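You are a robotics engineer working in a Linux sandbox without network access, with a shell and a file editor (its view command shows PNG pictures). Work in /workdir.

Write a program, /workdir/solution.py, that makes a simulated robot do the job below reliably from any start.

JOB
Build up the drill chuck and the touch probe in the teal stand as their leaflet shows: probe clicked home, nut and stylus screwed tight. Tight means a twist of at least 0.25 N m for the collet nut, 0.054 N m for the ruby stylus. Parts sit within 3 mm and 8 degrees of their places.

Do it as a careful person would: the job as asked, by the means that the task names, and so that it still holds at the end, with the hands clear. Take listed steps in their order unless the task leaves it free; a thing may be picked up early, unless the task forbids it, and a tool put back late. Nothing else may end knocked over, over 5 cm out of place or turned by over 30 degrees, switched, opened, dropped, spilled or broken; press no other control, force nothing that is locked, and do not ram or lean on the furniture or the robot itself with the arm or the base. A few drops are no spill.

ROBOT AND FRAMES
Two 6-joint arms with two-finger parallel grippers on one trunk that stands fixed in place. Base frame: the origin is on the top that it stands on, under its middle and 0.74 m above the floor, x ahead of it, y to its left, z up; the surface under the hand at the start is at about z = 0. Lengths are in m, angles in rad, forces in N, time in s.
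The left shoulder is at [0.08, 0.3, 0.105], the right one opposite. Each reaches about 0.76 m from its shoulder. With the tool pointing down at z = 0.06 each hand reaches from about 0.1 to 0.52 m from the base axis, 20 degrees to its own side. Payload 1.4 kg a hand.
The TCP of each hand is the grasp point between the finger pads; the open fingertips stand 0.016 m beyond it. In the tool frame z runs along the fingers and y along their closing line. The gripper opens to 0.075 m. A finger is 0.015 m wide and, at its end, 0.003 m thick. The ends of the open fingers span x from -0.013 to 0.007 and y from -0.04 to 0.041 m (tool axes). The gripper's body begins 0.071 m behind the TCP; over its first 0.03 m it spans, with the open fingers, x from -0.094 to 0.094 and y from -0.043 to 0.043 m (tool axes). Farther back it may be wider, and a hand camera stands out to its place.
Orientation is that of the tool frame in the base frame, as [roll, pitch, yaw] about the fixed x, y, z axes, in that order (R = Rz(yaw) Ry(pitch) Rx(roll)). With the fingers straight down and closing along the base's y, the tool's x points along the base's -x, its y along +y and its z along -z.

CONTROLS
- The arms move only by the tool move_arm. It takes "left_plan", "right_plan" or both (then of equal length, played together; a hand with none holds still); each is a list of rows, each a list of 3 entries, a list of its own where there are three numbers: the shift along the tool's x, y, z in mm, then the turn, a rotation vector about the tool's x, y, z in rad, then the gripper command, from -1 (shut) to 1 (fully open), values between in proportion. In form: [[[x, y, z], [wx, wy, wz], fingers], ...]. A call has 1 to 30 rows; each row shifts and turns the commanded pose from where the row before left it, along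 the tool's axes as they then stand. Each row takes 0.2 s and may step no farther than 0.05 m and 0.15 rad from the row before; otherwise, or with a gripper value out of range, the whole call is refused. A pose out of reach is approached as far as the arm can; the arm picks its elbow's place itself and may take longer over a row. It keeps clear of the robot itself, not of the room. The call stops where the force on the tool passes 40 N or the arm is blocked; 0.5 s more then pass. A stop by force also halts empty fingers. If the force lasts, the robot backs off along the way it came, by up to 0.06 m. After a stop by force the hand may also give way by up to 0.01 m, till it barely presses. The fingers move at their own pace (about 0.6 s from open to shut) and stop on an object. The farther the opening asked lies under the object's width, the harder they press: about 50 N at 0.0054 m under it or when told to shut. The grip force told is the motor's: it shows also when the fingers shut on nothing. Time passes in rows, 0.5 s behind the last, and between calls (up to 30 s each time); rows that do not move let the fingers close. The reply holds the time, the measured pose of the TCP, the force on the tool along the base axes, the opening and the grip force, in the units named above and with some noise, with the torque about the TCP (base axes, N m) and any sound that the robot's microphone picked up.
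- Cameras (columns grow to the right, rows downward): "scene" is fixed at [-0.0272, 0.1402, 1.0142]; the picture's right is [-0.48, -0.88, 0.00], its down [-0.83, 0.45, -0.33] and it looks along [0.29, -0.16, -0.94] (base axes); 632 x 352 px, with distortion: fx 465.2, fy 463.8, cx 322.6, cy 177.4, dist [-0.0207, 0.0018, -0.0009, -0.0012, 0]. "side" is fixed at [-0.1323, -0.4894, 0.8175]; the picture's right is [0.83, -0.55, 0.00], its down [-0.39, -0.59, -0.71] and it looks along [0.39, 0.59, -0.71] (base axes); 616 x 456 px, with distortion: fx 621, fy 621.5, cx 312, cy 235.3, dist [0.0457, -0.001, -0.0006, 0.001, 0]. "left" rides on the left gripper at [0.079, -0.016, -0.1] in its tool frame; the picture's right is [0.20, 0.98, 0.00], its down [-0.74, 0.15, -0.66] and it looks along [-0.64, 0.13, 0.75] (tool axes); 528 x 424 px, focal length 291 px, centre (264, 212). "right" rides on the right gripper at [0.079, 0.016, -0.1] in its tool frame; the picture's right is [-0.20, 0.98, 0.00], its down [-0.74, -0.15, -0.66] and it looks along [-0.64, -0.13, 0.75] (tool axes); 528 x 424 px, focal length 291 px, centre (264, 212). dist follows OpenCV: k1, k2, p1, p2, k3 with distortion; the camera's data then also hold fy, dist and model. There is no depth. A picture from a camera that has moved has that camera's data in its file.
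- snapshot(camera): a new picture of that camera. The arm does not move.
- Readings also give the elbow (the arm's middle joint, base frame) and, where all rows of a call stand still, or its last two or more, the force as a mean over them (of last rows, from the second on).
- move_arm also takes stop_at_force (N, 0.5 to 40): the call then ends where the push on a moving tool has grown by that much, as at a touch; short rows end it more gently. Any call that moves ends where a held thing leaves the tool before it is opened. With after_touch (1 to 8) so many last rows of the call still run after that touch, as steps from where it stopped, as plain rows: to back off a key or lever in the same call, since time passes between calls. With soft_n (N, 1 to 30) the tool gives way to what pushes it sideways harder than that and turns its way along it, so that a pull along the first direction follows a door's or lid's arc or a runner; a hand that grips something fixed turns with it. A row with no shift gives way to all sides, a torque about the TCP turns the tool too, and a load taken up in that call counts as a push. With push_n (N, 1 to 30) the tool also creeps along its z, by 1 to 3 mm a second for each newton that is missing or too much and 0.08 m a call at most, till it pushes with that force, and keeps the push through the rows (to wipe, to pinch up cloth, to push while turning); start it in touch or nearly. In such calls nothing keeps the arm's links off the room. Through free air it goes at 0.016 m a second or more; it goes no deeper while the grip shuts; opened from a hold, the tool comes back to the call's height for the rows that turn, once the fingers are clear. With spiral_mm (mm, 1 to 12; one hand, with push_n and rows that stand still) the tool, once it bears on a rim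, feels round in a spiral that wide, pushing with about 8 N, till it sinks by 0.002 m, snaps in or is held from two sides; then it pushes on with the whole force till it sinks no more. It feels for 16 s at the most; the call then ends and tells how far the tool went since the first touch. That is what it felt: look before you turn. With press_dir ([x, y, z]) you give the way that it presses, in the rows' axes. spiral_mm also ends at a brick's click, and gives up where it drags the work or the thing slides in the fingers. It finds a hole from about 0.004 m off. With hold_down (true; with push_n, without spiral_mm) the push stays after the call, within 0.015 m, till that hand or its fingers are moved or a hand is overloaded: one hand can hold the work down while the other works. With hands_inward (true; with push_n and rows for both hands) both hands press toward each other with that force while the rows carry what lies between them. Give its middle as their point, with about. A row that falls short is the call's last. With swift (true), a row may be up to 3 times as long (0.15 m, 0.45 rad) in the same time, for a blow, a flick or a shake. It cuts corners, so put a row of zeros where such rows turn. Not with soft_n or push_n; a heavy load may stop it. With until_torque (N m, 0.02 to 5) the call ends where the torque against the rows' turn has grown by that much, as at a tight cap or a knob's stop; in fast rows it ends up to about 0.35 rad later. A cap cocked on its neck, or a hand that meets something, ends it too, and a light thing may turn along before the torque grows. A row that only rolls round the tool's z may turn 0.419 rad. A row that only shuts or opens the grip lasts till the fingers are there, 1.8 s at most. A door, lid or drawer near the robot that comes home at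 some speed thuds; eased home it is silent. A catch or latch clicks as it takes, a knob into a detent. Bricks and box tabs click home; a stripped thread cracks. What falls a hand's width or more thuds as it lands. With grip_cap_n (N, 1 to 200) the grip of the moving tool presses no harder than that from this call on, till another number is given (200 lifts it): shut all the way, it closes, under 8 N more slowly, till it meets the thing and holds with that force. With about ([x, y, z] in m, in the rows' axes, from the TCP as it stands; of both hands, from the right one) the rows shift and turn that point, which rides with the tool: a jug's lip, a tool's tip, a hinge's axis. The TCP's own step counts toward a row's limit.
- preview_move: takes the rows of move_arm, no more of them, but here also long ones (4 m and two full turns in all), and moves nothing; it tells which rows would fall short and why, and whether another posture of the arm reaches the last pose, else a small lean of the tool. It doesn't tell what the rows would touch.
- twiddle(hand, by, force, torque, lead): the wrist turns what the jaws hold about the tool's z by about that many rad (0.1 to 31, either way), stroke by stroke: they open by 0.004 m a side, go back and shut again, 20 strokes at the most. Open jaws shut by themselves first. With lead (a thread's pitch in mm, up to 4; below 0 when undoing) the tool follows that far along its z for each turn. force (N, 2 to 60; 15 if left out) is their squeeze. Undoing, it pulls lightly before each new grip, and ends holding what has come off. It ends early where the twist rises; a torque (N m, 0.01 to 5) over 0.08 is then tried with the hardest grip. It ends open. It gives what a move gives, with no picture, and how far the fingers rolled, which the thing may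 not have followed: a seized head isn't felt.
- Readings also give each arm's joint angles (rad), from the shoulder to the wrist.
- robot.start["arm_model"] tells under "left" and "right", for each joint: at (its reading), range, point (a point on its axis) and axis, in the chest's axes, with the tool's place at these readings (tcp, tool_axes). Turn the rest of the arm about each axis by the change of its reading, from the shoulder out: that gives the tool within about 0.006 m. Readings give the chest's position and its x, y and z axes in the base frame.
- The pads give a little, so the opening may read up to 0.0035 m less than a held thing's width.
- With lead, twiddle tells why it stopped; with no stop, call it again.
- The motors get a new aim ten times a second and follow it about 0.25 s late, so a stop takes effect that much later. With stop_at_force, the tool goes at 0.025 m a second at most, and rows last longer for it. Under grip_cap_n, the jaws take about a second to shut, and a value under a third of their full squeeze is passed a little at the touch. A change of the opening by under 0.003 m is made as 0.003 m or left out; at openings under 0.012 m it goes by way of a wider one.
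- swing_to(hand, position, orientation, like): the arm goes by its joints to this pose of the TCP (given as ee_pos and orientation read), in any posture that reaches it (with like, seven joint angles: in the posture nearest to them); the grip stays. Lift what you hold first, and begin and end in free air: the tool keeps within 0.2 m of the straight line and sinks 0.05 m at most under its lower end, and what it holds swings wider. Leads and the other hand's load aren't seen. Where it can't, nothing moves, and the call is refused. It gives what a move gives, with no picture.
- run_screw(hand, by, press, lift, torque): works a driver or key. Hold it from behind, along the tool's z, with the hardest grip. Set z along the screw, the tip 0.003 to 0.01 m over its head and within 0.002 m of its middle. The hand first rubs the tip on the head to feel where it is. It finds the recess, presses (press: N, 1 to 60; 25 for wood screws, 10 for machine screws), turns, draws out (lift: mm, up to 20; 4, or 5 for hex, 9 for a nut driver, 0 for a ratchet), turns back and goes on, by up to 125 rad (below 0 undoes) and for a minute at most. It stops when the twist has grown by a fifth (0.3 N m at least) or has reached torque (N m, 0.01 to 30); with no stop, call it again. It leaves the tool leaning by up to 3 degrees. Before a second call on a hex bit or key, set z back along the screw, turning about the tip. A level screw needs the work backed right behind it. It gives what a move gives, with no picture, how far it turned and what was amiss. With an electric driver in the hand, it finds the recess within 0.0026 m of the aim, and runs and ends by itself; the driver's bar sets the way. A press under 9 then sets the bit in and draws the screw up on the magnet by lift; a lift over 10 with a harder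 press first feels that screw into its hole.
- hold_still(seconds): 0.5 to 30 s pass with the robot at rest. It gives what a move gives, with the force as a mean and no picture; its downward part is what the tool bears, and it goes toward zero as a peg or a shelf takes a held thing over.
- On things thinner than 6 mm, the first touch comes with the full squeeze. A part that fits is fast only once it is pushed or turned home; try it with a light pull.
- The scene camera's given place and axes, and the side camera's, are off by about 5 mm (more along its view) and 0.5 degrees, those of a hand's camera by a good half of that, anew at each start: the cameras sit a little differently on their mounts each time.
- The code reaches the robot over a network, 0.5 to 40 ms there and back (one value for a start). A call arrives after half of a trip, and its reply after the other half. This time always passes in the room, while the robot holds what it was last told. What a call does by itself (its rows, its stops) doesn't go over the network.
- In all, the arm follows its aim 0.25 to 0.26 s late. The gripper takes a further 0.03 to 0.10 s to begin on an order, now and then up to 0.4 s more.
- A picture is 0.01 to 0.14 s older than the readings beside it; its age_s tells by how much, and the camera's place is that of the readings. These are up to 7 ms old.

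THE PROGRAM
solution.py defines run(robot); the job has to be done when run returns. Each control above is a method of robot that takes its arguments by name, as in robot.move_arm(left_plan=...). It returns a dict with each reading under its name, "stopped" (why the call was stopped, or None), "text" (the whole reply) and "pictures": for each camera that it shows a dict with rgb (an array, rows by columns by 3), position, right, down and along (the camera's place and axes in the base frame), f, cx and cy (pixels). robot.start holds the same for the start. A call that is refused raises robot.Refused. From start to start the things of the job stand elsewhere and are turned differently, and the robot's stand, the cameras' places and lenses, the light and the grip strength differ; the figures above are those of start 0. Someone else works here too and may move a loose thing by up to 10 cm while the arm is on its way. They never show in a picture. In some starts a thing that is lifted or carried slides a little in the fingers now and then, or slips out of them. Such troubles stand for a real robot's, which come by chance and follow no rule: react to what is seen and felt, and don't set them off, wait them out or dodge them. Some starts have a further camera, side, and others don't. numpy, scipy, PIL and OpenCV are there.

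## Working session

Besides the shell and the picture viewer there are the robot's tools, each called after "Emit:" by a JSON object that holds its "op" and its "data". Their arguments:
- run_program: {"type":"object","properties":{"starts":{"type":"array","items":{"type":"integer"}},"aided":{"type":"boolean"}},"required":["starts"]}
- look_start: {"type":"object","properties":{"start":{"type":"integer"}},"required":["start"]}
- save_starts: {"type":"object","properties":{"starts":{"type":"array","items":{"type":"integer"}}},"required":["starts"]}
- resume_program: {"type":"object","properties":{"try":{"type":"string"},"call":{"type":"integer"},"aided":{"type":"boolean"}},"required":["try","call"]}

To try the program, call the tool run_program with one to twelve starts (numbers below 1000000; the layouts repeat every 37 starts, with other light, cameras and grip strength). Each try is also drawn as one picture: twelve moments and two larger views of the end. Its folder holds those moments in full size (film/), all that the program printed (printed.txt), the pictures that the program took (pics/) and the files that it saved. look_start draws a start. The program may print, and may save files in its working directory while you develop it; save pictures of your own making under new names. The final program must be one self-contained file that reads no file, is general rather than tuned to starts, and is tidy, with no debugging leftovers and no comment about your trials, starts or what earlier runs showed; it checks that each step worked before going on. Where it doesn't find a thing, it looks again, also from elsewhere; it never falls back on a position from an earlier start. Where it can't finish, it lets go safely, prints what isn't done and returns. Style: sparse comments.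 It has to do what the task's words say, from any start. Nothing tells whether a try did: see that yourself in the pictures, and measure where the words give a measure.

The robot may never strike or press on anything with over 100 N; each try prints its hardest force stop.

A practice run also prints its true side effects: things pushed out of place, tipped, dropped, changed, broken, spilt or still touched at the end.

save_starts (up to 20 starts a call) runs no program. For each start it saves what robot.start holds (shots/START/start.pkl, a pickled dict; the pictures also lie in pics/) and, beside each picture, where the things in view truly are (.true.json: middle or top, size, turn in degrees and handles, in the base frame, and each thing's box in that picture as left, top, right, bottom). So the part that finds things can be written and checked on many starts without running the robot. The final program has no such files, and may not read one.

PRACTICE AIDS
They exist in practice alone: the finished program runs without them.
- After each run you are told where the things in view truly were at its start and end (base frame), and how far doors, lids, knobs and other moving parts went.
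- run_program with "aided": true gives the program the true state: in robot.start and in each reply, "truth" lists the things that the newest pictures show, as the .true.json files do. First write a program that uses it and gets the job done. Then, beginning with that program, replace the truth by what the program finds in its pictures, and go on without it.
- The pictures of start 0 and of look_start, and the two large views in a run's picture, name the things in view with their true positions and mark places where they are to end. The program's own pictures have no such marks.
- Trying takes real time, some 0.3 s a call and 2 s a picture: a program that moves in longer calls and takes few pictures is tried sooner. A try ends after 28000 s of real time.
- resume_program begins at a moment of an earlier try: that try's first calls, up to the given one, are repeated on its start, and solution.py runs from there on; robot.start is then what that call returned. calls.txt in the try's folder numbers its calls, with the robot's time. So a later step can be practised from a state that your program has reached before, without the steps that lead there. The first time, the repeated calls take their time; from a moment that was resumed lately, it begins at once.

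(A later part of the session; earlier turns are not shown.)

```bash
cd /workdir && ls && cat build.sh && wc -l src/*.py && cat src/c_view.py
```

```text
__pycache__
build.sh
dev
pics
runs
shots
solution.py
src
start0
tmp
#!/bin/bash
cd /workdir
if [ -n "$1" ]; then cat src/[a-z]_*.py dev/harness.py dev/$1.py > solution.py; else cat src/[a-z]_*.py | grep -v '#D$' > solution.py; fi
python -m py_compile solution.py && wc -l solution.py
   182 src/a_geom.py
   222 src/b_model.py
   170 src/c_view.py
   204 src/d_arm.py
   259 src/e_cell.py
   111 src/f_survey.py
   230 src/g_find.py
   212 src/h_grasp.py
   206 src/i_handle.py
   275 src/j_build.py
   100 src/k_job.py
  2171 total


# ---------------------------------------------------------------- pictures

def soft_weight(error, scale):
    return 1 / (1 + (error / scale) ** 2) ** 2


class View:
    """One picture with its camera's pose T and the robot's balls that may hide things in it."""

    def __init__(self, picture, camera, T=None):
        self.camera, self.placed, self.maps = camera, False, {}
        self.rgb = np.asarray(picture["rgb"])
        self.image = cv2.GaussianBlur(self.rgb.astype(np.float32), (0, 0), 0.6)
        self.T = frame(picture["position"], picture["along"], picture["right"]) if T is None else T
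        self.focal = np.array([picture["f"], picture.get("fy", picture["f"])])
        self.centre = np.array([picture["cx"], picture["cy"]]) - 0.5
        self.distortion = picture.get("dist")
        self.size = np.array(self.rgb.shape[1::-1])
        self.robot_depth = np.full(self.rgb.shape[:2], 9, np.float32)

    @property
    def eye(self):
        return self.T[:3, 3]

    def depth(self, points):
        return (points - self.eye) @ self.T[:3, 2]

    def project(self, points):
        c = (points - self.eye) @ self.T[:3, :3]
        x = np.clip(c[..., :2] / np.maximum(c[..., 2:], 1e-3), -9, 9)
        if self.distortion is not None:
            k1, k2, p1, p2, k3 = self.distortion
            r2 = np.minimum((x * x).sum(-1, keepdims=True), 2)
            x = x * (1 + r2 * (k1 + r2 * (k2 + r2 * k3))) + 2 * x[..., :1] * x[..., 1:] * [p1, p2] + (r2 + 2 * x * x) * [p2, p1]
        return x * self.focal + self.centre

    def rays(self, pixels):
        def through(p):
            return np.column_stack([(p - self.centre) / self.focal, np.ones(len(p))]) @ self.T[:3, :3].T
        return through(2 * pixels - self.project(self.eye + through(pixels)))

    def block_out(self, balls):
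        balls = balls[self.depth(balls[:, :3]) > 1.2 * balls[:, 3]]
        balls = balls[np.argsort(-self.depth(balls[:, :3]))]
        rims = carry(frame(balls[:, :3], balls[:, :3] - self.eye), circle(0, 0, 0, 1.05, 12)[:, :3])
        rims = balls[:, None, :3] + (rims - balls[:, None, :3]) * balls[:, None, 3:]
        for rim, depth in zip(self.project(rims), self.depth(balls[:, :3])):
            cv2.fillConvexPoly(self.robot_depth, np.rint(rim).astype(np.int32), float(depth))
        self.robot_depth = cv2.erode(self.robot_depth, np.ones((7, 7)))

    def sample(self, layer, pixels):
        i = np.rint(np.clip(pixels, 0, self.size - 1)).astype(int)
        return layer[i[..., 1], i[..., 0]]

    def sees(self, points, solids):
        pixels, depth = self.project(points), self.depth(points)
        seen = (pixels > 3).all(-1) & (pixels < self.size - 4).all(-1) & (depth > 0.03) & (points[:, 2] > -0.001)
        seen &= self.sample(self.robot_depth, pixels) > depth + 0.012
        for solid in solids:
            seen[seen] = ~solid.hides(points[seen], self.eye)
        return seen

    def edges_of(self, solid, solids):
        edges = placed(solid.T, solid.edges(carry(inv(solid.T), self.eye[None])[0]))
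        return edges[self.sees(edges[:, :3], [solid] + [s for s in solids if s is not solid])]

    def crossings(self, edges):
        """Pixels of edge samples, their normals, and how many pixels a shift moves them along those."""
        points = edges[:, :3]
        pixels = self.project(points)
        slopes = np.stack([self.project(points + 1e-5 * axis) - pixels for axis in (X, Y, Z)], -1) / 1e-5
        along = unit((slopes @ edges[:, 3:, None])[..., 0])
        normals = along[:, ::-1] * [-1, 1]
        return pixels, normals, (normals[:, None] @ slopes)[:, 0]

    def offsets(self, pixels, normals, reach):
        """Distance along each normal to the likeliest colour step, and a weight for it."""
        s = np.arange(-reach - 1.5, reach + 1.6, 0.5)
        profile = 0
        for k in (-1.2, 0, 1.2):
            at = ((pixels + k * normals[:, ::-1] * [1, -1])[:, None] + s[:, None] * normals[:, None]).astype(np.float32)
            profile = profile + cv2.remap(self.image, at[..., 0], at[..., 1], cv2.INTER_CUBIC, borderMode=cv2.BORDER_REPLICATE) / 3
        step = norm(profile[:, 2:] - profile[:, :-2], axis=2)
        s, middle = s[2:-2], step[:, 1:-1]
        score = (middle >= step[:, :-2]) * (middle > step[:, 2:]) * np.sqrt(middle) * np.exp(-(s / reach) ** 2)
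        i, j = np.arange(len(pixels)), score.argmax(1)
        a, b, c = step[i, j], step[i, j + 1], step[i, j + 2]
        weight = (score[i, j] > 0) * np.clip((b - 3) / 9, 0, 1)
        return (weight > 0) * (s[j] + 0.25 * (a - c) / np.minimum(a - 2 * b + c, -1e-6)), weight

    def edge_maps(self, blur):
        """How much each pixel looks like an edge, for eight directions of its normal."""
        if blur in self.maps:
            return self.maps[blur]
        gx, gy = cv2.Sobel(self.image, -1, 1, 0) / 8, cv2.Sobel(self.image, -1, 0, 1) / 8
        maps = []
        for a in np.arange(8, dtype=np.float32) * np.float32(PI / 8):
            c, s = np.cos(a), np.sin(a)
            m = np.maximum(norm(gx * c + gy * s, axis=2) - 1.5 * norm(gy * c - gx * s, axis=2) - 1, 0)
            m = m / (m + 4) * (self.robot_depth > 8)
            maps.append(cv2.GaussianBlur(m, (0, 0), blur) - 0.7 * cv2.GaussianBlur(m, (0, 0), 4 * blur))
        self.maps = {blur: np.array(maps, np.float16)}
        return self.maps[blur]

    def edge_score(self, maps, edges, poses):
        pixels = self.project(carry(poses, edges[:, :3]))
        along = self.project(carry(poses, edges[:, :3] + MM * edges[:, 3:])) - pixels
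        way = np.rint(np.arctan2(along[..., 0], -along[..., 1]) / (PI / 8)).astype(int) % 8
        i = np.rint(np.clip(pixels, 0, self.size - 1)).astype(int)
        return (maps[way, i[..., 1], i[..., 0]].astype(float) * (np.abs(i - pixels) < 1).all(-1)).mean(-1)

    def aim_at(self, edges, spread, count, random):
        """Searches the camera's likely poses for the one that puts the edges where the picture has them."""
        coarse, fine = self.edge_maps(3.5), self.edge_maps(1.5)
        steps = random.multivariate_normal(np.zeros(6), 2 * spread, count)
        middle = edges[:, :3].mean(0) - self.eye
        for maps, size in ((coarse, 1), (coarse, 0.6), (fine, 0.3), (fine, 0.15), (fine, 0)):
            best = steps[np.argsort(-self.edge_score(maps, edges, self.T @ inv(nudge(self.T, steps))))[:40]]
            turns = size * random.normal(size=(40, 40, 3)) * 0.03
            shifts = size * random.normal(size=(40, 40, 3)) * 0.004 - np.cross(turns, middle)
            steps = np.vstack([best, (best[:, None] + np.concatenate([shifts, turns], -1)).reshape(-1, 6)])
        self.T = nudge(self.T, best[0])


def solve_edges(J, offset, weight, reach, prior, pull):
    """Robust step that brings edge samples onto the picture's edges; also its information and the share that fits."""
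    step = np.zeros(J.shape[1])
    for _ in range(6):
        w = 2 * weight * soft_weight(offset - J @ step, max(reach / 4, 0.6))
        information = J.T @ (J * w[:, None])
        step = np.linalg.solve(information + prior, J.T @ (w * offset) + prior @ pull)
    return step, information, (weight > 0.3) & (np.abs(offset - J @ step) < 1)


def place_camera(view, stands, solids, expected, spread, reaches):
    """Fits the camera's pose to the stands' edges. Returns their information and which of them fit."""
    information, fits = np.zeros((6, 6)), np.zeros(0, bool)
    for reach in reaches:
        edges = view.edges_of(stands, solids)
        if len(edges) < 25:
            return np.zeros((6, 6)), np.zeros(0, bool)
        pixels, normals, slopes = view.crossings(edges)
        J = -np.hstack([slopes, np.cross(edges[:, :3] - view.eye, slopes)])
        step, information, fits = solve_edges(J, *view.offsets(pixels, normals, reach), reach, inv(spread), gap(view.T, expected))
        view.T = nudge(view.T, step)
    return information, fits


def fit_solid(solid, views, solids, spread, reaches=(5, 3, 2, 2), pivot=0.0, expected=None):
    """Fits a thing's pose to its edges; spread is the doubt in its pose, about the point pivot on its axis.

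    Returns the share of the edge samples that fit, their number, and the doubt that remains.
    """
    shift = pose(pivot * Z)
    expected = (solid.T if expected is None else expected) @ shift
    for reach in reaches:
        T, rows = solid.T @ shift, []
        for view in views:
            edges = view.edges_of(solid, solids)
            if len(edges):
                pixels, normals, slopes = view.crossings(edges)
                rows.append(np.column_stack([slopes, np.cross(edges[:, :3] - T[:3, 3], slopes), *view.offsets(pixels, normals, reach)]))
        if not rows:
            return 0.0, 0, spread
        rows = np.vstack(rows)
        step, information, fits = solve_edges(rows[:, :6], rows[:, 6], rows[:, 7], reach, inv(spread), gap(T, expected))
        solid.T = nudge(T, step) @ inv(shift)
    return fits.mean(), len(fits), inv(information + inv(spread))
```

```bash
cd /workdir && cat src/h_grasp.py
```

```text
# ---------------------------------------------------------------- grasps

# A grip: the spot on the part's axis, how far beyond the TCP that lies on the pads, the part's width there,
# and how much wider the fingers open. The tight ones are for parts that lie awkwardly.
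GRIPS = {"chuck": [(10, 4, 46, 12), (37, 5, 31.5, 12)], "shank": [(10, 4, 46, 12)], "probe": [(19, 5, 40, 12)],
         "nut": [(11, 9, 41, 12)], "collet": [(28, 10, 24.4, 12)], "drill": [(68, 4, 12, 12)], "stylus": [(8, 12, 14, 12)]}
TIGHT_GRIPS = {"chuck": [(10, 9, 46, 7), (37, 9, 31.5, 7), (-14, 9, 29.5, 7)],
               "shank": [(10, 9, 46, 7), (18, 9, 46, 6), (28, 9, 40, 7), (-14, 9, 29.5, 7)],
               "probe": [(19, 9, 40, 6), (28, 9, 40, 6), (8, 9, 40, 6)],
               "nut": [(10, 11, 41, 7), (13, 12, 41, 7), (4, 12, 41, 7)], "collet": [(28, 11, 24.4, 6), (8, 11, 20.5, 8)],
               "drill": [(60, 12.5, 12, 9)], "stylus": [(6, 12.5, 14, 8)]}
# Where there is no room beside a lying part, two of its end faces are pinched. The drill is taken by the end that sticks out.
END_GRIPS = {"chuck": [(10, 33, 20, 10)], "shank": [(18, 33, 36, 10)], "probe": [(16.5, 18.5, 57, 9)],
             "nut": [(11.5, 26, 23, 10)], "collet": [(16, 16, 32, 10)], "stylus": [],
             "drill": [(8, 12.5, 12, 8), (25, 12.5, 12, 8), (42, 12.5, 12, 8), (84, 12.5, 12, 8)]}
ROLLS = np.radians(np.arange(-180, 180, 10))
LEANS = np.radians([15, 25, 35, 45, 52, 58, 65, 72, 80, 90, 105, 120, 135, 150, 165])
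LEANS = np.r_[LEANS, -LEANS]
PAD = np.vstack([beads([np.interp(z, [-21, 2, 9, 16], [-40, -20, -12, -5]), 0, z], [7, 0, z], 14) for z in np.linspace(-21, 16, 26)])


def grip_pose(roll, lean, along, depth, endwise=False):
    """The tool in a part's frame: closing across the axis, or along it, and leaning so far from pointing down along it."""
    return spin(Z, roll) @ pose(along * Z) @ spin(Y, PI - lean) @ spin(Z, endwise * PI / 2) @ pose([0.003, 0, -depth])


def grip_width(part, hold):
    """How wide a part is at the widest spot that the pads cover."""
    spots = carry(hold, PAD)
    return 2 * np.sqrt((part.radius(spots[..., 2]).clip(0) ** 2 - (spots[..., :2] ** 2).sum(-1)).max(-1).clip(0))


def room_at(cell, arm, poses, opening, without=()):
    """The room at these tool poses; less near the end of the arm's range."""
    q = arm.solve(poses, roughly=True)
    ok = (slack(q) > 0.02) & (poses[..., 2, 2] < 0.1)
    room = np.full(ok.shape, -1.0)
    if ok.any():
        q[ok] = arm.solve(poses[ok])
        ok &= slack(q) > 0.02
    if ok.any():
        ease = np.minimum((slack(q[ok]) - 0.02) / 10, (nimbleness(q[ok]) - 0.05) / 3)
        room[ok] = np.minimum(cell.clearance(arm, q[ok], opening, without, alone=True), np.where(ease > 0, ease, -1))
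    return room


def room_along(cell, arm, poses, opening, without=()):
    """The least room over a series of poses; the first axis runs along the series."""
    room = np.full(poses.shape[1:-2], 1.0)
    for T in poses:
        ok = room > -0.004
        if ok.any():
            room[ok] = np.minimum(room[ok], room_at(cell, arm, T[ok], opening, without))
    return room


def pick_room(cell, arm, part, grips, opening):
    """Room for taking a part with these grips, and whether to come along the fingers or from above."""
    T = part.T @ grips
    room = room_along(cell, arm, np.array([pose(up * Z) @ T for up in (0, 0.05, 0.025)]), opening, (part,))
    ways = np.full((2, *room.shape), -1.0)
    T, ok = T[room > -0.004], room > -0.004
    for way, at in zip(ways, (lambda d: T @ pose(-d * Z), lambda d: pose(d * Z) @ T)) if len(T) else ():
        way[ok] = room_along(cell, arm, np.array([at(d) for d in (0, 0.015, 0.03, 0.05)]), opening)
    return np.minimum(room, ways.max(0)), ways[1] > ways[0] + 0.001


def spread_out(room, steps):
    """Rates each of ROLLS by its room and by that of its neighbours."""
    return room.clip(-1, 0.004) + 0.02 * sum(np.roll(room.clip(-0.005), k, -1) for k in range(-steps, steps + 1))


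class Grasp:
    def __init__(self, arm, grip, lean, roll=0.0, room=0.0, above=False, endwise=False):
        self.arm, self.lean, self.room, self.above, self.endwise = arm, lean, room, above, endwise
        self.along, depth, self.width, play = np.array(grip) * MM
        self.opening = self.width + play
        self.hold = grip_pose(roll, lean, self.along, depth, endwise)


def grasps(cell, part, grips, endwise=False):
    """For each arm, grip and lean the roomiest way of taking a part where it is."""
    found = []
    for arm in cell.arms:
        for grip in grips:
            along, depth, width, play = np.array(grip) * MM
            fitting = grip_width(part, grip_pose(0.0, LEANS, along, depth)) < width + 0.0025
            leans = np.repeat([PI / 2, -PI / 2], 3) if endwise else LEANS[fitting]
            rolls = ROLLS + np.arange(len(leans))[:, None] % 3 * (ROLLS[1] - ROLLS[0]) / 3
            room, above = pick_room(cell, arm, part, grip_pose(rolls, leans[:, None], along, depth, endwise), width + play)
            found += [Grasp(arm, grip, leans[i], rolls[i, j], room[i, j], above[i, j], endwise)
                      for i, j in enumerate(spread_out(room, 3).argmax(1)) if room[i, j] > -0.003]
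    return found


def most_room(picks):
    return max([grasp.room for grasp in picks], default=-1)


def ways_to_take(cell, part):
    picks, lying = grasps(cell, part, GRIPS[part.name]), np.sin(tilt(part.T)) > 0.5
    if lying if part.name in PLATE_HOLES else most_room(picks) < 0.0015:
        picks += grasps(cell, part, TIGHT_GRIPS[part.name])
    if lying and most_room(picks) < 0.0005:
        picks += grasps(cell, part, END_GRIPS[part.name], part.name != "drill")
    return picks


# For each part: its socket, what takes it, and the height of its foot or flange
# when it meets the mouth, when the fit gets snug, when it may be let go at the earliest and at the latest, and at home.
SEATS = {"chuck": (SOCKET_Y, None, 159, 100, 94, 86, 80), "shank": (-SOCKET_Y, None, 159, 100, 94, 86, 80),
         "collet": (SOCKET_Y, "chuck", 130, 120, 118, 111, 108), "drill": (SOCKET_Y, "collet", 140, 139, 120, 109, 108),
         "nut": (SOCKET_Y, "drill", 204, 130, 132, 126, 121.7), "probe": (-SOCKET_Y, "shank", 128, 127, 125, 116, 116),
         "stylus": (-SOCKET_Y, "probe", 167, 166.5, 165, 162, 161)}
HOVER = 0.012
MOST_DROOP = 0.042  # an arm that hangs farther below its command counts as blocked


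class Seat:
    def __init__(self, cell, part):
        self.cell, self.part = cell, part
        self.y, host, *heights = SEATS[part.name]
        self.host = cell.parts[host] if host and cell.parts[host] not in cell.loose else None
        self.mouth, self.snug, self.inside, self.release, self.home = np.array(heights) * MM

    def at(self, height, roll=0.0):
        place = carry(self.host.T, np.array([self.host.z[-1] * Z]))[0, :2] if self.host else (0, self.y)
        return pose([*place, height]) @ spin(Z, roll)

    def holds_part(self):
        T = self.part.T
        return T is not None and norm(T[:2, 3] - self.at(0)[:2, 3]) < 0.005 and tilt(T) < 0.12 and 0.07 < T[2, 3] < self.inside

    def room(self, arm, hold, opening):
        """For each of ROLLS, the room that the arm has while it puts the part in."""
        heights = self.release, self.mouth + HOVER, (self.mouth + self.release) / 2
        poses = np.array([self.at(z, ROLLS) @ hold for z in heights])
        frames = chain(np.nan_to_num(arm.solve(poses[0], roughly=True)))
        give = weight_torque(frames, [(6, self.part.mass, carry(inv(hold), self.part.centre)[0])]) / STIFFNESS
        droop = norm((jacobian(frames)[:, :3] * give[:, None]).sum(-1), axis=1)
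        return np.minimum(room_along(self.cell, arm, poses, opening, (self.part,)), (MOST_DROOP - droop) / 4)

    def rate(self, grasp):
        """How well a grasp serves for putting the part in; below zero if it doesn't."""
        room = self.room(grasp.arm, grasp.hold, grasp.opening) if abs(grasp.lean) < 1.6 and not grasp.endwise else np.zeros(1)
        if (room > 0.0005).sum() < 3:
            return -1
        return 0.004 + min(room.max(), 0.003) + 0.0003 * min((room > 0).sum(), 10) - 0.002 * abs(abs(grasp.lean) - 0.6)


def shoves(cell, part, drag):
    """Ways of moving a hemmed-in part into the open with the shut fingertips, set behind it or, to drag it, on its top.

    Each is a rating, the arm, its first pose, the shift and whether it drags.
    """
    lying, axis = np.sin(tilt(part.T)) > 0.5, part.T[:3, 2]
    angles = np.arctan2(axis[1], axis[0]) + np.radians(np.arange(-20, 21, 4) if lying else np.arange(0, 180, 20))
    skin, lengths, found, n = carry(part.T, part.skin), np.arange(16 if lying else 5) * 0.01, [], 3000
    for way in spin(Z, np.r_[angles, angles + PI])[:, :3, 0]:
        swept = skin + lengths[:, None, None] * way
        space = np.minimum.reduce([solid.distance(swept) for solid in cell.solids(part) + cell.furniture + cell.keep_out])
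        free = np.minimum.accumulate(space.min(1)) > min(space[0].min(), 0) - 0.003
        gain = np.minimum(space, BODY.distance(carry(inv(cell.robot_pose), swept)) - 0.005).clip(-0.03, 0.03).mean(1)
        gain = (gain - gain[0] - 0.04 * lengths) * free
        if gain.max() < 0.001:
            continue
        end = 0 if (way @ axis if lying else axis[2]) > 0 else -1
        offsets = cell.random.uniform(-1, 1, (n, 2)) * (0.001 + 0.6 * part.r[end]) - [0, 0.001]
        if drag:
            spots = [*carry(part.T, part.centre)[0, :2], skin[:, 2].max() - 0.003] + offsets @ [np.cross(Z, way), way]
        else:
            behind = carry(part.T, np.array([part.z[end] * Z]))[0] - 0.012 * way + (0 if lying else 0.008 * Z - part.r.max() * way)
            spots = behind + offsets @ [np.cross(Z, way), Z]
        fingers = cell.random.normal(size=(n, 3)) * (0.5 if drag else 0.3) - Z
        first = frame(spots, fingers, cell.random.normal(size=(n, 3))) @ pose(-0.014 * Z)
        shift = (lengths[gain.argmax()] + 0.01) * way
        onward, down = np.vstack([np.linspace(0.15 * shift, shift, 6), shift + 0.04 * Z]), np.outer([0.05, 0.025, 0.011 * drag], Z)
        worth = gain.max() + 0.1 * lying * abs(way @ axis) - drag * (0.02 if lying else 0.003)
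        for arm in cell.arms:
            room = room_along(cell, arm, pose(onward[:, None]) @ first, 0, (part,))
            if (ok := room > -0.001).any():
                room[ok] = np.minimum(room[ok], room_along(cell, arm, pose(down[:, None]) @ first[ok], 0))
            rating = np.where(room > -0.001, 3 * room.clip(-1, 0.002) - norm(offsets, axis=1), -1)
            found.append((rating.max() + worth, arm, first[rating.argmax()], shift, drag))
    return found


def resting_places(cell, part):
    """Free poses to put a part down in, and how well it can be taken to its seat from each."""
    x, y, heading = cell.random.uniform((-0.21, -0.3, -PI), (0.16, 0.34, PI), (3000, 3)).T
    T = part.at_rest(x, y, heading, cell.random.choice(part.put_tilts, len(x)))
    T = T[cell.room_for(moved_balls(T, part.balls), (part,), 1) > 0.025][:300]
    seat, onward, thin = Seat(cell, part), np.zeros(len(T)), part.name in PLATE_HOLES
    leans = np.radians([35, 45, 52, 58, -35, -45, -58] + [65, 72, 80, 90, -72, -90] * thin)
    for arm in cell.arms:
        for grasp in (Grasp(arm, grip, lean) for grip in GRIPS[part.name][:1] + TIGHT_GRIPS[part.name] * thin for lean in leans):
            if (rating := seat.rate(grasp)) > 0:
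                room = level_room(cell, part, grasp, T).max(1)
                onward = np.maximum(onward, (room > 0.001) * (rating + room.clip(0, 0.008)))
    return T, onward


def level_room(cell, part, grasp, places):
    """For each place and each of ROLLS, the room for a grasp there whose fingers close about level."""
    hold = inv(grasp.arm.load_pose) if grasp.arm.load else grasp.hold
    T = places[:, None] @ spin(Z, ROLLS) @ hold
    level = (np.abs(T[..., 2, 1]) < 0.2) & (T[..., 2, 2] < 0)
    room = np.full(level.shape, -1.0)
    room[level] = room_along(cell, grasp.arm, np.array([T[level], pose(0.05 * Z) @ T[level]]), grasp.opening, (part,))
    return room
```

```bash
cd /workdir && cat src/i_handle.py
```

```text
# ---------------------------------------------------------------- taking and putting

def back_off(cell, arm):
    """Takes the open hand out from round a part, by the roomiest way."""
    T = arm.tool
    ways = [unit(-T[:3, 2] * a + Z * b) for a, b in ((1, 0), (1, 1), (0, 1), (1, -0.3))]
    poses = pose(np.array([0.008, 0.016, 0.03, 0.05])[:, None, None] * ways) @ T
    way = ways[room_along(cell, arm, poses, arm.opening).argmax()]
    poses = pose(np.linspace(0.006, 0.05, 7)[:, None] * way) @ T
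    poses = poses[np.minimum.accumulate(slack(arm.solve(poses))) > -0.02]
    if len(poses):
        arm.through(poses)


def let_go(cell, arm):
    arm.relax()
    arm.load = None
    arm.grip(arm.grasp.opening)
    back_off(cell, arm)


def check_hold(cell, arm):
    """Sees how the load sits in the fingers now."""
    view, part = cell.look(arm), arm.load
    for size in (1, 2.5):
        part.T = arm.tool @ arm.load_pose
        spread = spread_in(arm.tool, size * np.array([0.002, 0.0005, 0.002]), size * np.array([0.012, 0.06, 0.012]))
        share = refit(cell, part, [view], spread, arm.grasp.along)
        say('  hold', part.name, view.placed, round(share, 2), mm(gap(arm.tool @ arm.load_pose, part.T))); keep(view, 'hold_' + part.name, cell, [part])  #D
        if share > 0.55:
            arm.load_pose = inv(arm.tool) @ part.T
            break
    part.T = arm.tool @ arm.load_pose
    return view


def take(cell, part, grasp):
    """Picks a part up. False if the arm has no way there."""
    arm, cell.handled = grasp.arm, part

    def before(distance):
        T = part.T @ grasp.hold
        return pose(distance * Z) @ T if grasp.above else T @ pose(-distance * Z)

    rest(cell, cell.other(arm))
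    arm.grip(grasp.opening, grip_cap_n=200)
    if not cell.travel(arm, arm.solve(before(0.05))) or not arm.reaches(before(-0.003)):
        say('  no way to take', part.name, arm.name, mm(grasp.along), np.degrees(grasp.lean).round())  #D
        return False
    view, thought = cell.look(arm), part.T
    share = refit(cell, part, [view], rest_doubt(thought) / 3)
    if share < 0.5:
        part.T = thought
        share = refit(cell, part, [view], rest_doubt(thought) * 3) - 0.05
    say('  take', part.name, arm.name, 'at', mm(grasp.along), 'lean', np.degrees(grasp.lean).round(), 'room', mm(grasp.room), view.placed, round(share, 2), mm(gap(thought, part.T))); keep(view, 'take_' + part.name, cell, [part])  #D
    if share < 0.5:
        raise Trouble(f"the {part.name} isn't where it was")
    arm.grasp = grasp
    for distance, within in ((0.03, 0.002), (0.018, 0.0012), (0.008, 0.0012), (0, 0.001)):
        arm.move(before(distance), 0.04)
        arm.settle(before(distance), within, 3)
        if norm(gap(arm.tool, before(distance))[:3]) > 0.004:
            st(arm, '  held up', before(distance))  #D
            arm.move(before(0.05), 0.04)
            return False
    st(arm, '  at', before(0))  #D
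    arm.grip(0)
    st(arm, '  shut', before(0))  #D
    if not -0.004 < arm.opening - grasp.width < 0.002:
        raise Trouble(f"the fingers missed the {part.name}")
    arm.load, arm.load_pose, arm.bearing = part, inv(grasp.hold), 1.0
    start = arm.tool
    for up in (0.008, 0.02, 0.05):
        arm.move(pose(up * Z) @ start, 0.04)
    check_hold(cell, arm)
    return True


def lower(arm, goal, snug, wary, press=0.004):
    """Lowers the load to a pose or till it bears, steering it above the height snug and going slowly near the heights wary."""
    part, owed = arm.load, 0
    while (left := (height := part.T[2, 3]) - goal[2, 3]) > 0.0007 and owed < press + max(0, height - max(wary) - 0.004):
        step = min(left + 0.001, np.clip(np.abs(height - np.array(wary)).min() / 2, 0.003, 0.012))
        steered = pose((left - step) * Z) @ goal @ inv(arm.load_pose)
        arm.move(steered if height > snug else pose(-step * Z) @ arm.tool, 0.025)
        owed = max(0, owed + step - (height - part.T[2, 3]) - 0.0002)
        say('     low', mm(part.T[:3, 3] - goal[:3, 3]), mm(part.T[:2, 2]), mm(owed), arm.force)  #D


def rate_places(cell, part, grasp, places, onward):
    room = level_room(cell, part, grasp, places)
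    return np.where(room > 0.0005, room.clip(0, 0.004) + (onward - 0.01 * norm(places[:, :2, 3] - part.T[:2, 3], axis=1))[:, None] + 0.01, -1)


def put_down(cell, arm, places, onward):
    """Lays the load on the bench, in the best of these places. False if the arm gets to none."""
    part = arm.load
    rating = rate_places(cell, part, arm.grasp, places, onward)
    for i in np.argsort(-rating.max(1))[:5]:
        goal = places[i] @ spin(Z, ROLLS[rating[i].argmax()])
        T = goal @ inv(arm.load_pose)
        if rating[i].max() > 0 and cell.travel(arm, arm.solve(pose(0.04 * Z) @ T), 0.7) and arm.reaches(pose(-0.01 * Z) @ T):
            say('  put down', mm(goal[:3, 3]), goal[:3, 2].round(2), mm(onward[i]))  #D
            check_hold(cell, arm)
            lower(arm, pose(-0.006 * Z) @ goal, 0, [goal[2, 3] + 0.004], 0.003)
            arm.relax()
            arm.load = None
            arm.grip(arm.opening + 0.004)
            let_go(cell, arm)
            part.T = goal
            view = cell.look(arm)
            locate(cell, part, [view], goal[:3, 3], 0.07)
            keep(view, 'laid_' + part.name, cell, [part] * (part.T is not None)); check(cell, cell.robot.truth, [part.name])  #D
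            if part.T is None:
                part.T = goal
                search(cell, part)
            return True
    return False


def ranked(cell, options, rating):
    """The options that serve, best first. The whim shuffles them, so that a second go is not the same as the first."""
    ratings = np.array([rating(option) for option in options])
    return [options[i] for i in np.argsort(-ratings - cell.whim * cell.random.random(len(options))) if ratings[i] > -0.5]


def lay_open(cell, part, picks, places, onward):
    """Moves a part to a place that it can be taken to its seat from. False if the hands can't get at it."""
    def ease(grasp):
        return 4 * min(grasp.room, 0.004) - 0.15 * abs(grasp.along - part.centre[0, 2])

    for grasp in ranked(cell, ranked(cell, picks, ease)[:10], lambda g: ease(g) + rate_places(cell, part, g, places, onward).max())[:4]:
        if take(cell, part, grasp):
            if not put_down(cell, grasp.arm, places, onward):
                raise Trouble(f"there is no place to put the {part.name}")
            return True
    return False


def make_room(cell, part):
    """Moves the loose part that is nearest to this one out of the way."""
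    apart = {other: part.distance(carry(other.T, other.skin)).min() + 0.035 * (other.name in PLATE_HOLES)
             for other in cell.loose if other is not part and other.T is not None}
    return any(lay_open(cell, other, ways_to_take(cell, other), *resting_places(cell, other))
               for other in sorted(apart, key=apart.get) if apart[other] < 0.05)


def shove(cell, part):
    """Slides a part into the open. False if it stays where it is."""
    options = shoves(cell, part, False) + (shoves(cell, part, True) if part.mass < 0.2 else [])
    for _, arm, first, shift, drag in ranked(cell, options, lambda option: option[0])[:4]:
        rest(cell, cell.other(arm))
        arm.grip(0, grip_cap_n=10)
        if cell.travel(arm, arm.solve(pose(0.05 * Z) @ first)) and arm.reaches(first):
            break
    else:
        return False
    view, start = cell.look(arm), part.T
    if refit(cell, part, [view], rest_doubt(start)) > 0.55:
        first = pose(carry(part.T, part.centre)[0] - carry(start, part.centre)[0]) @ first
    say('  shove', drag, mm(gap(start, part.T)), part.name, arm.name, mm(first[:3, 3]), first[:3, 2].round(2), first[:3, 0].round(2), mm(shift), view.placed); keep(view, 'shove', cell, [part])  #D
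    for step in np.vstack([np.outer([0.025, 0.012, 0.005, 0], Z), np.linspace(0, shift, int(norm(shift) / 0.008) + 2)[1:]]):
        arm.move(pose(step) @ first, 0.03)
        st(arm, '    shoving', pose(step) @ first)  #D
        if drag and not step.any():
            arm.relax()
            arm.push, first = np.r_[-2 * Z, 0, 0, 0], arm.tool
        if norm(gap(arm.tool, pose(step) @ first)[:3]) > 0.009:
            break
        part.T = pose(step * [1, 1, 0]) @ start
    arm.relax()
    arm.shift(-0.004 * unit(shift))
    arm.shift(0.05 * Z)
    arm.grip(0.04)
    search(cell, part)
    return norm(gap(start, part.T)[:2]) > 0.005


def fetch(cell, part):
    """Takes a part so that it can go to its seat. Where it lies badly for that, it is first put down in another pose."""
    seat = Seat(cell, part)
    for _ in range(4):
        picks = ways_to_take(cell, part)
        direct = [grasp for grasp in picks if grasp.room > 0.0005 and grasp.along > 0]
        for grasp in ranked(cell, direct, lambda g: seat.rate(g) + 2 * min(g.room, 0.004))[:4]:
            if take(cell, part, grasp):
                return grasp.arm
        if not (lay_open(cell, part, picks, *resting_places(cell, part)) or shove(cell, part) or make_room(cell, part)):
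            break
    raise Trouble(f"the hands can't get at the {part.name}")


def rescue(cell, part):
    """Moves a part into the open now, if the parts that are built in before it would hem it in."""
    built, usual = [Part(other.name) for other in cell.loose[:cell.loose.index(part)]], cell.keep_out
    for ghost in built:
        ghost.T = pose([0, SEATS[ghost.name][0], SEATS[ghost.name][-1] * MM])
    cell.keep_out = usual + built
    room_then = most_room(ways_to_take(cell, part))
    places = room_then < 0 and resting_places(cell, part)
    cell.keep_out = usual
    if places and most_room(picks := ways_to_take(cell, part)) > room_then + 0.001:
        say('rescue', part.name, mm(most_room(picks)))  #D
        lay_open(cell, part, picks, *places)
```

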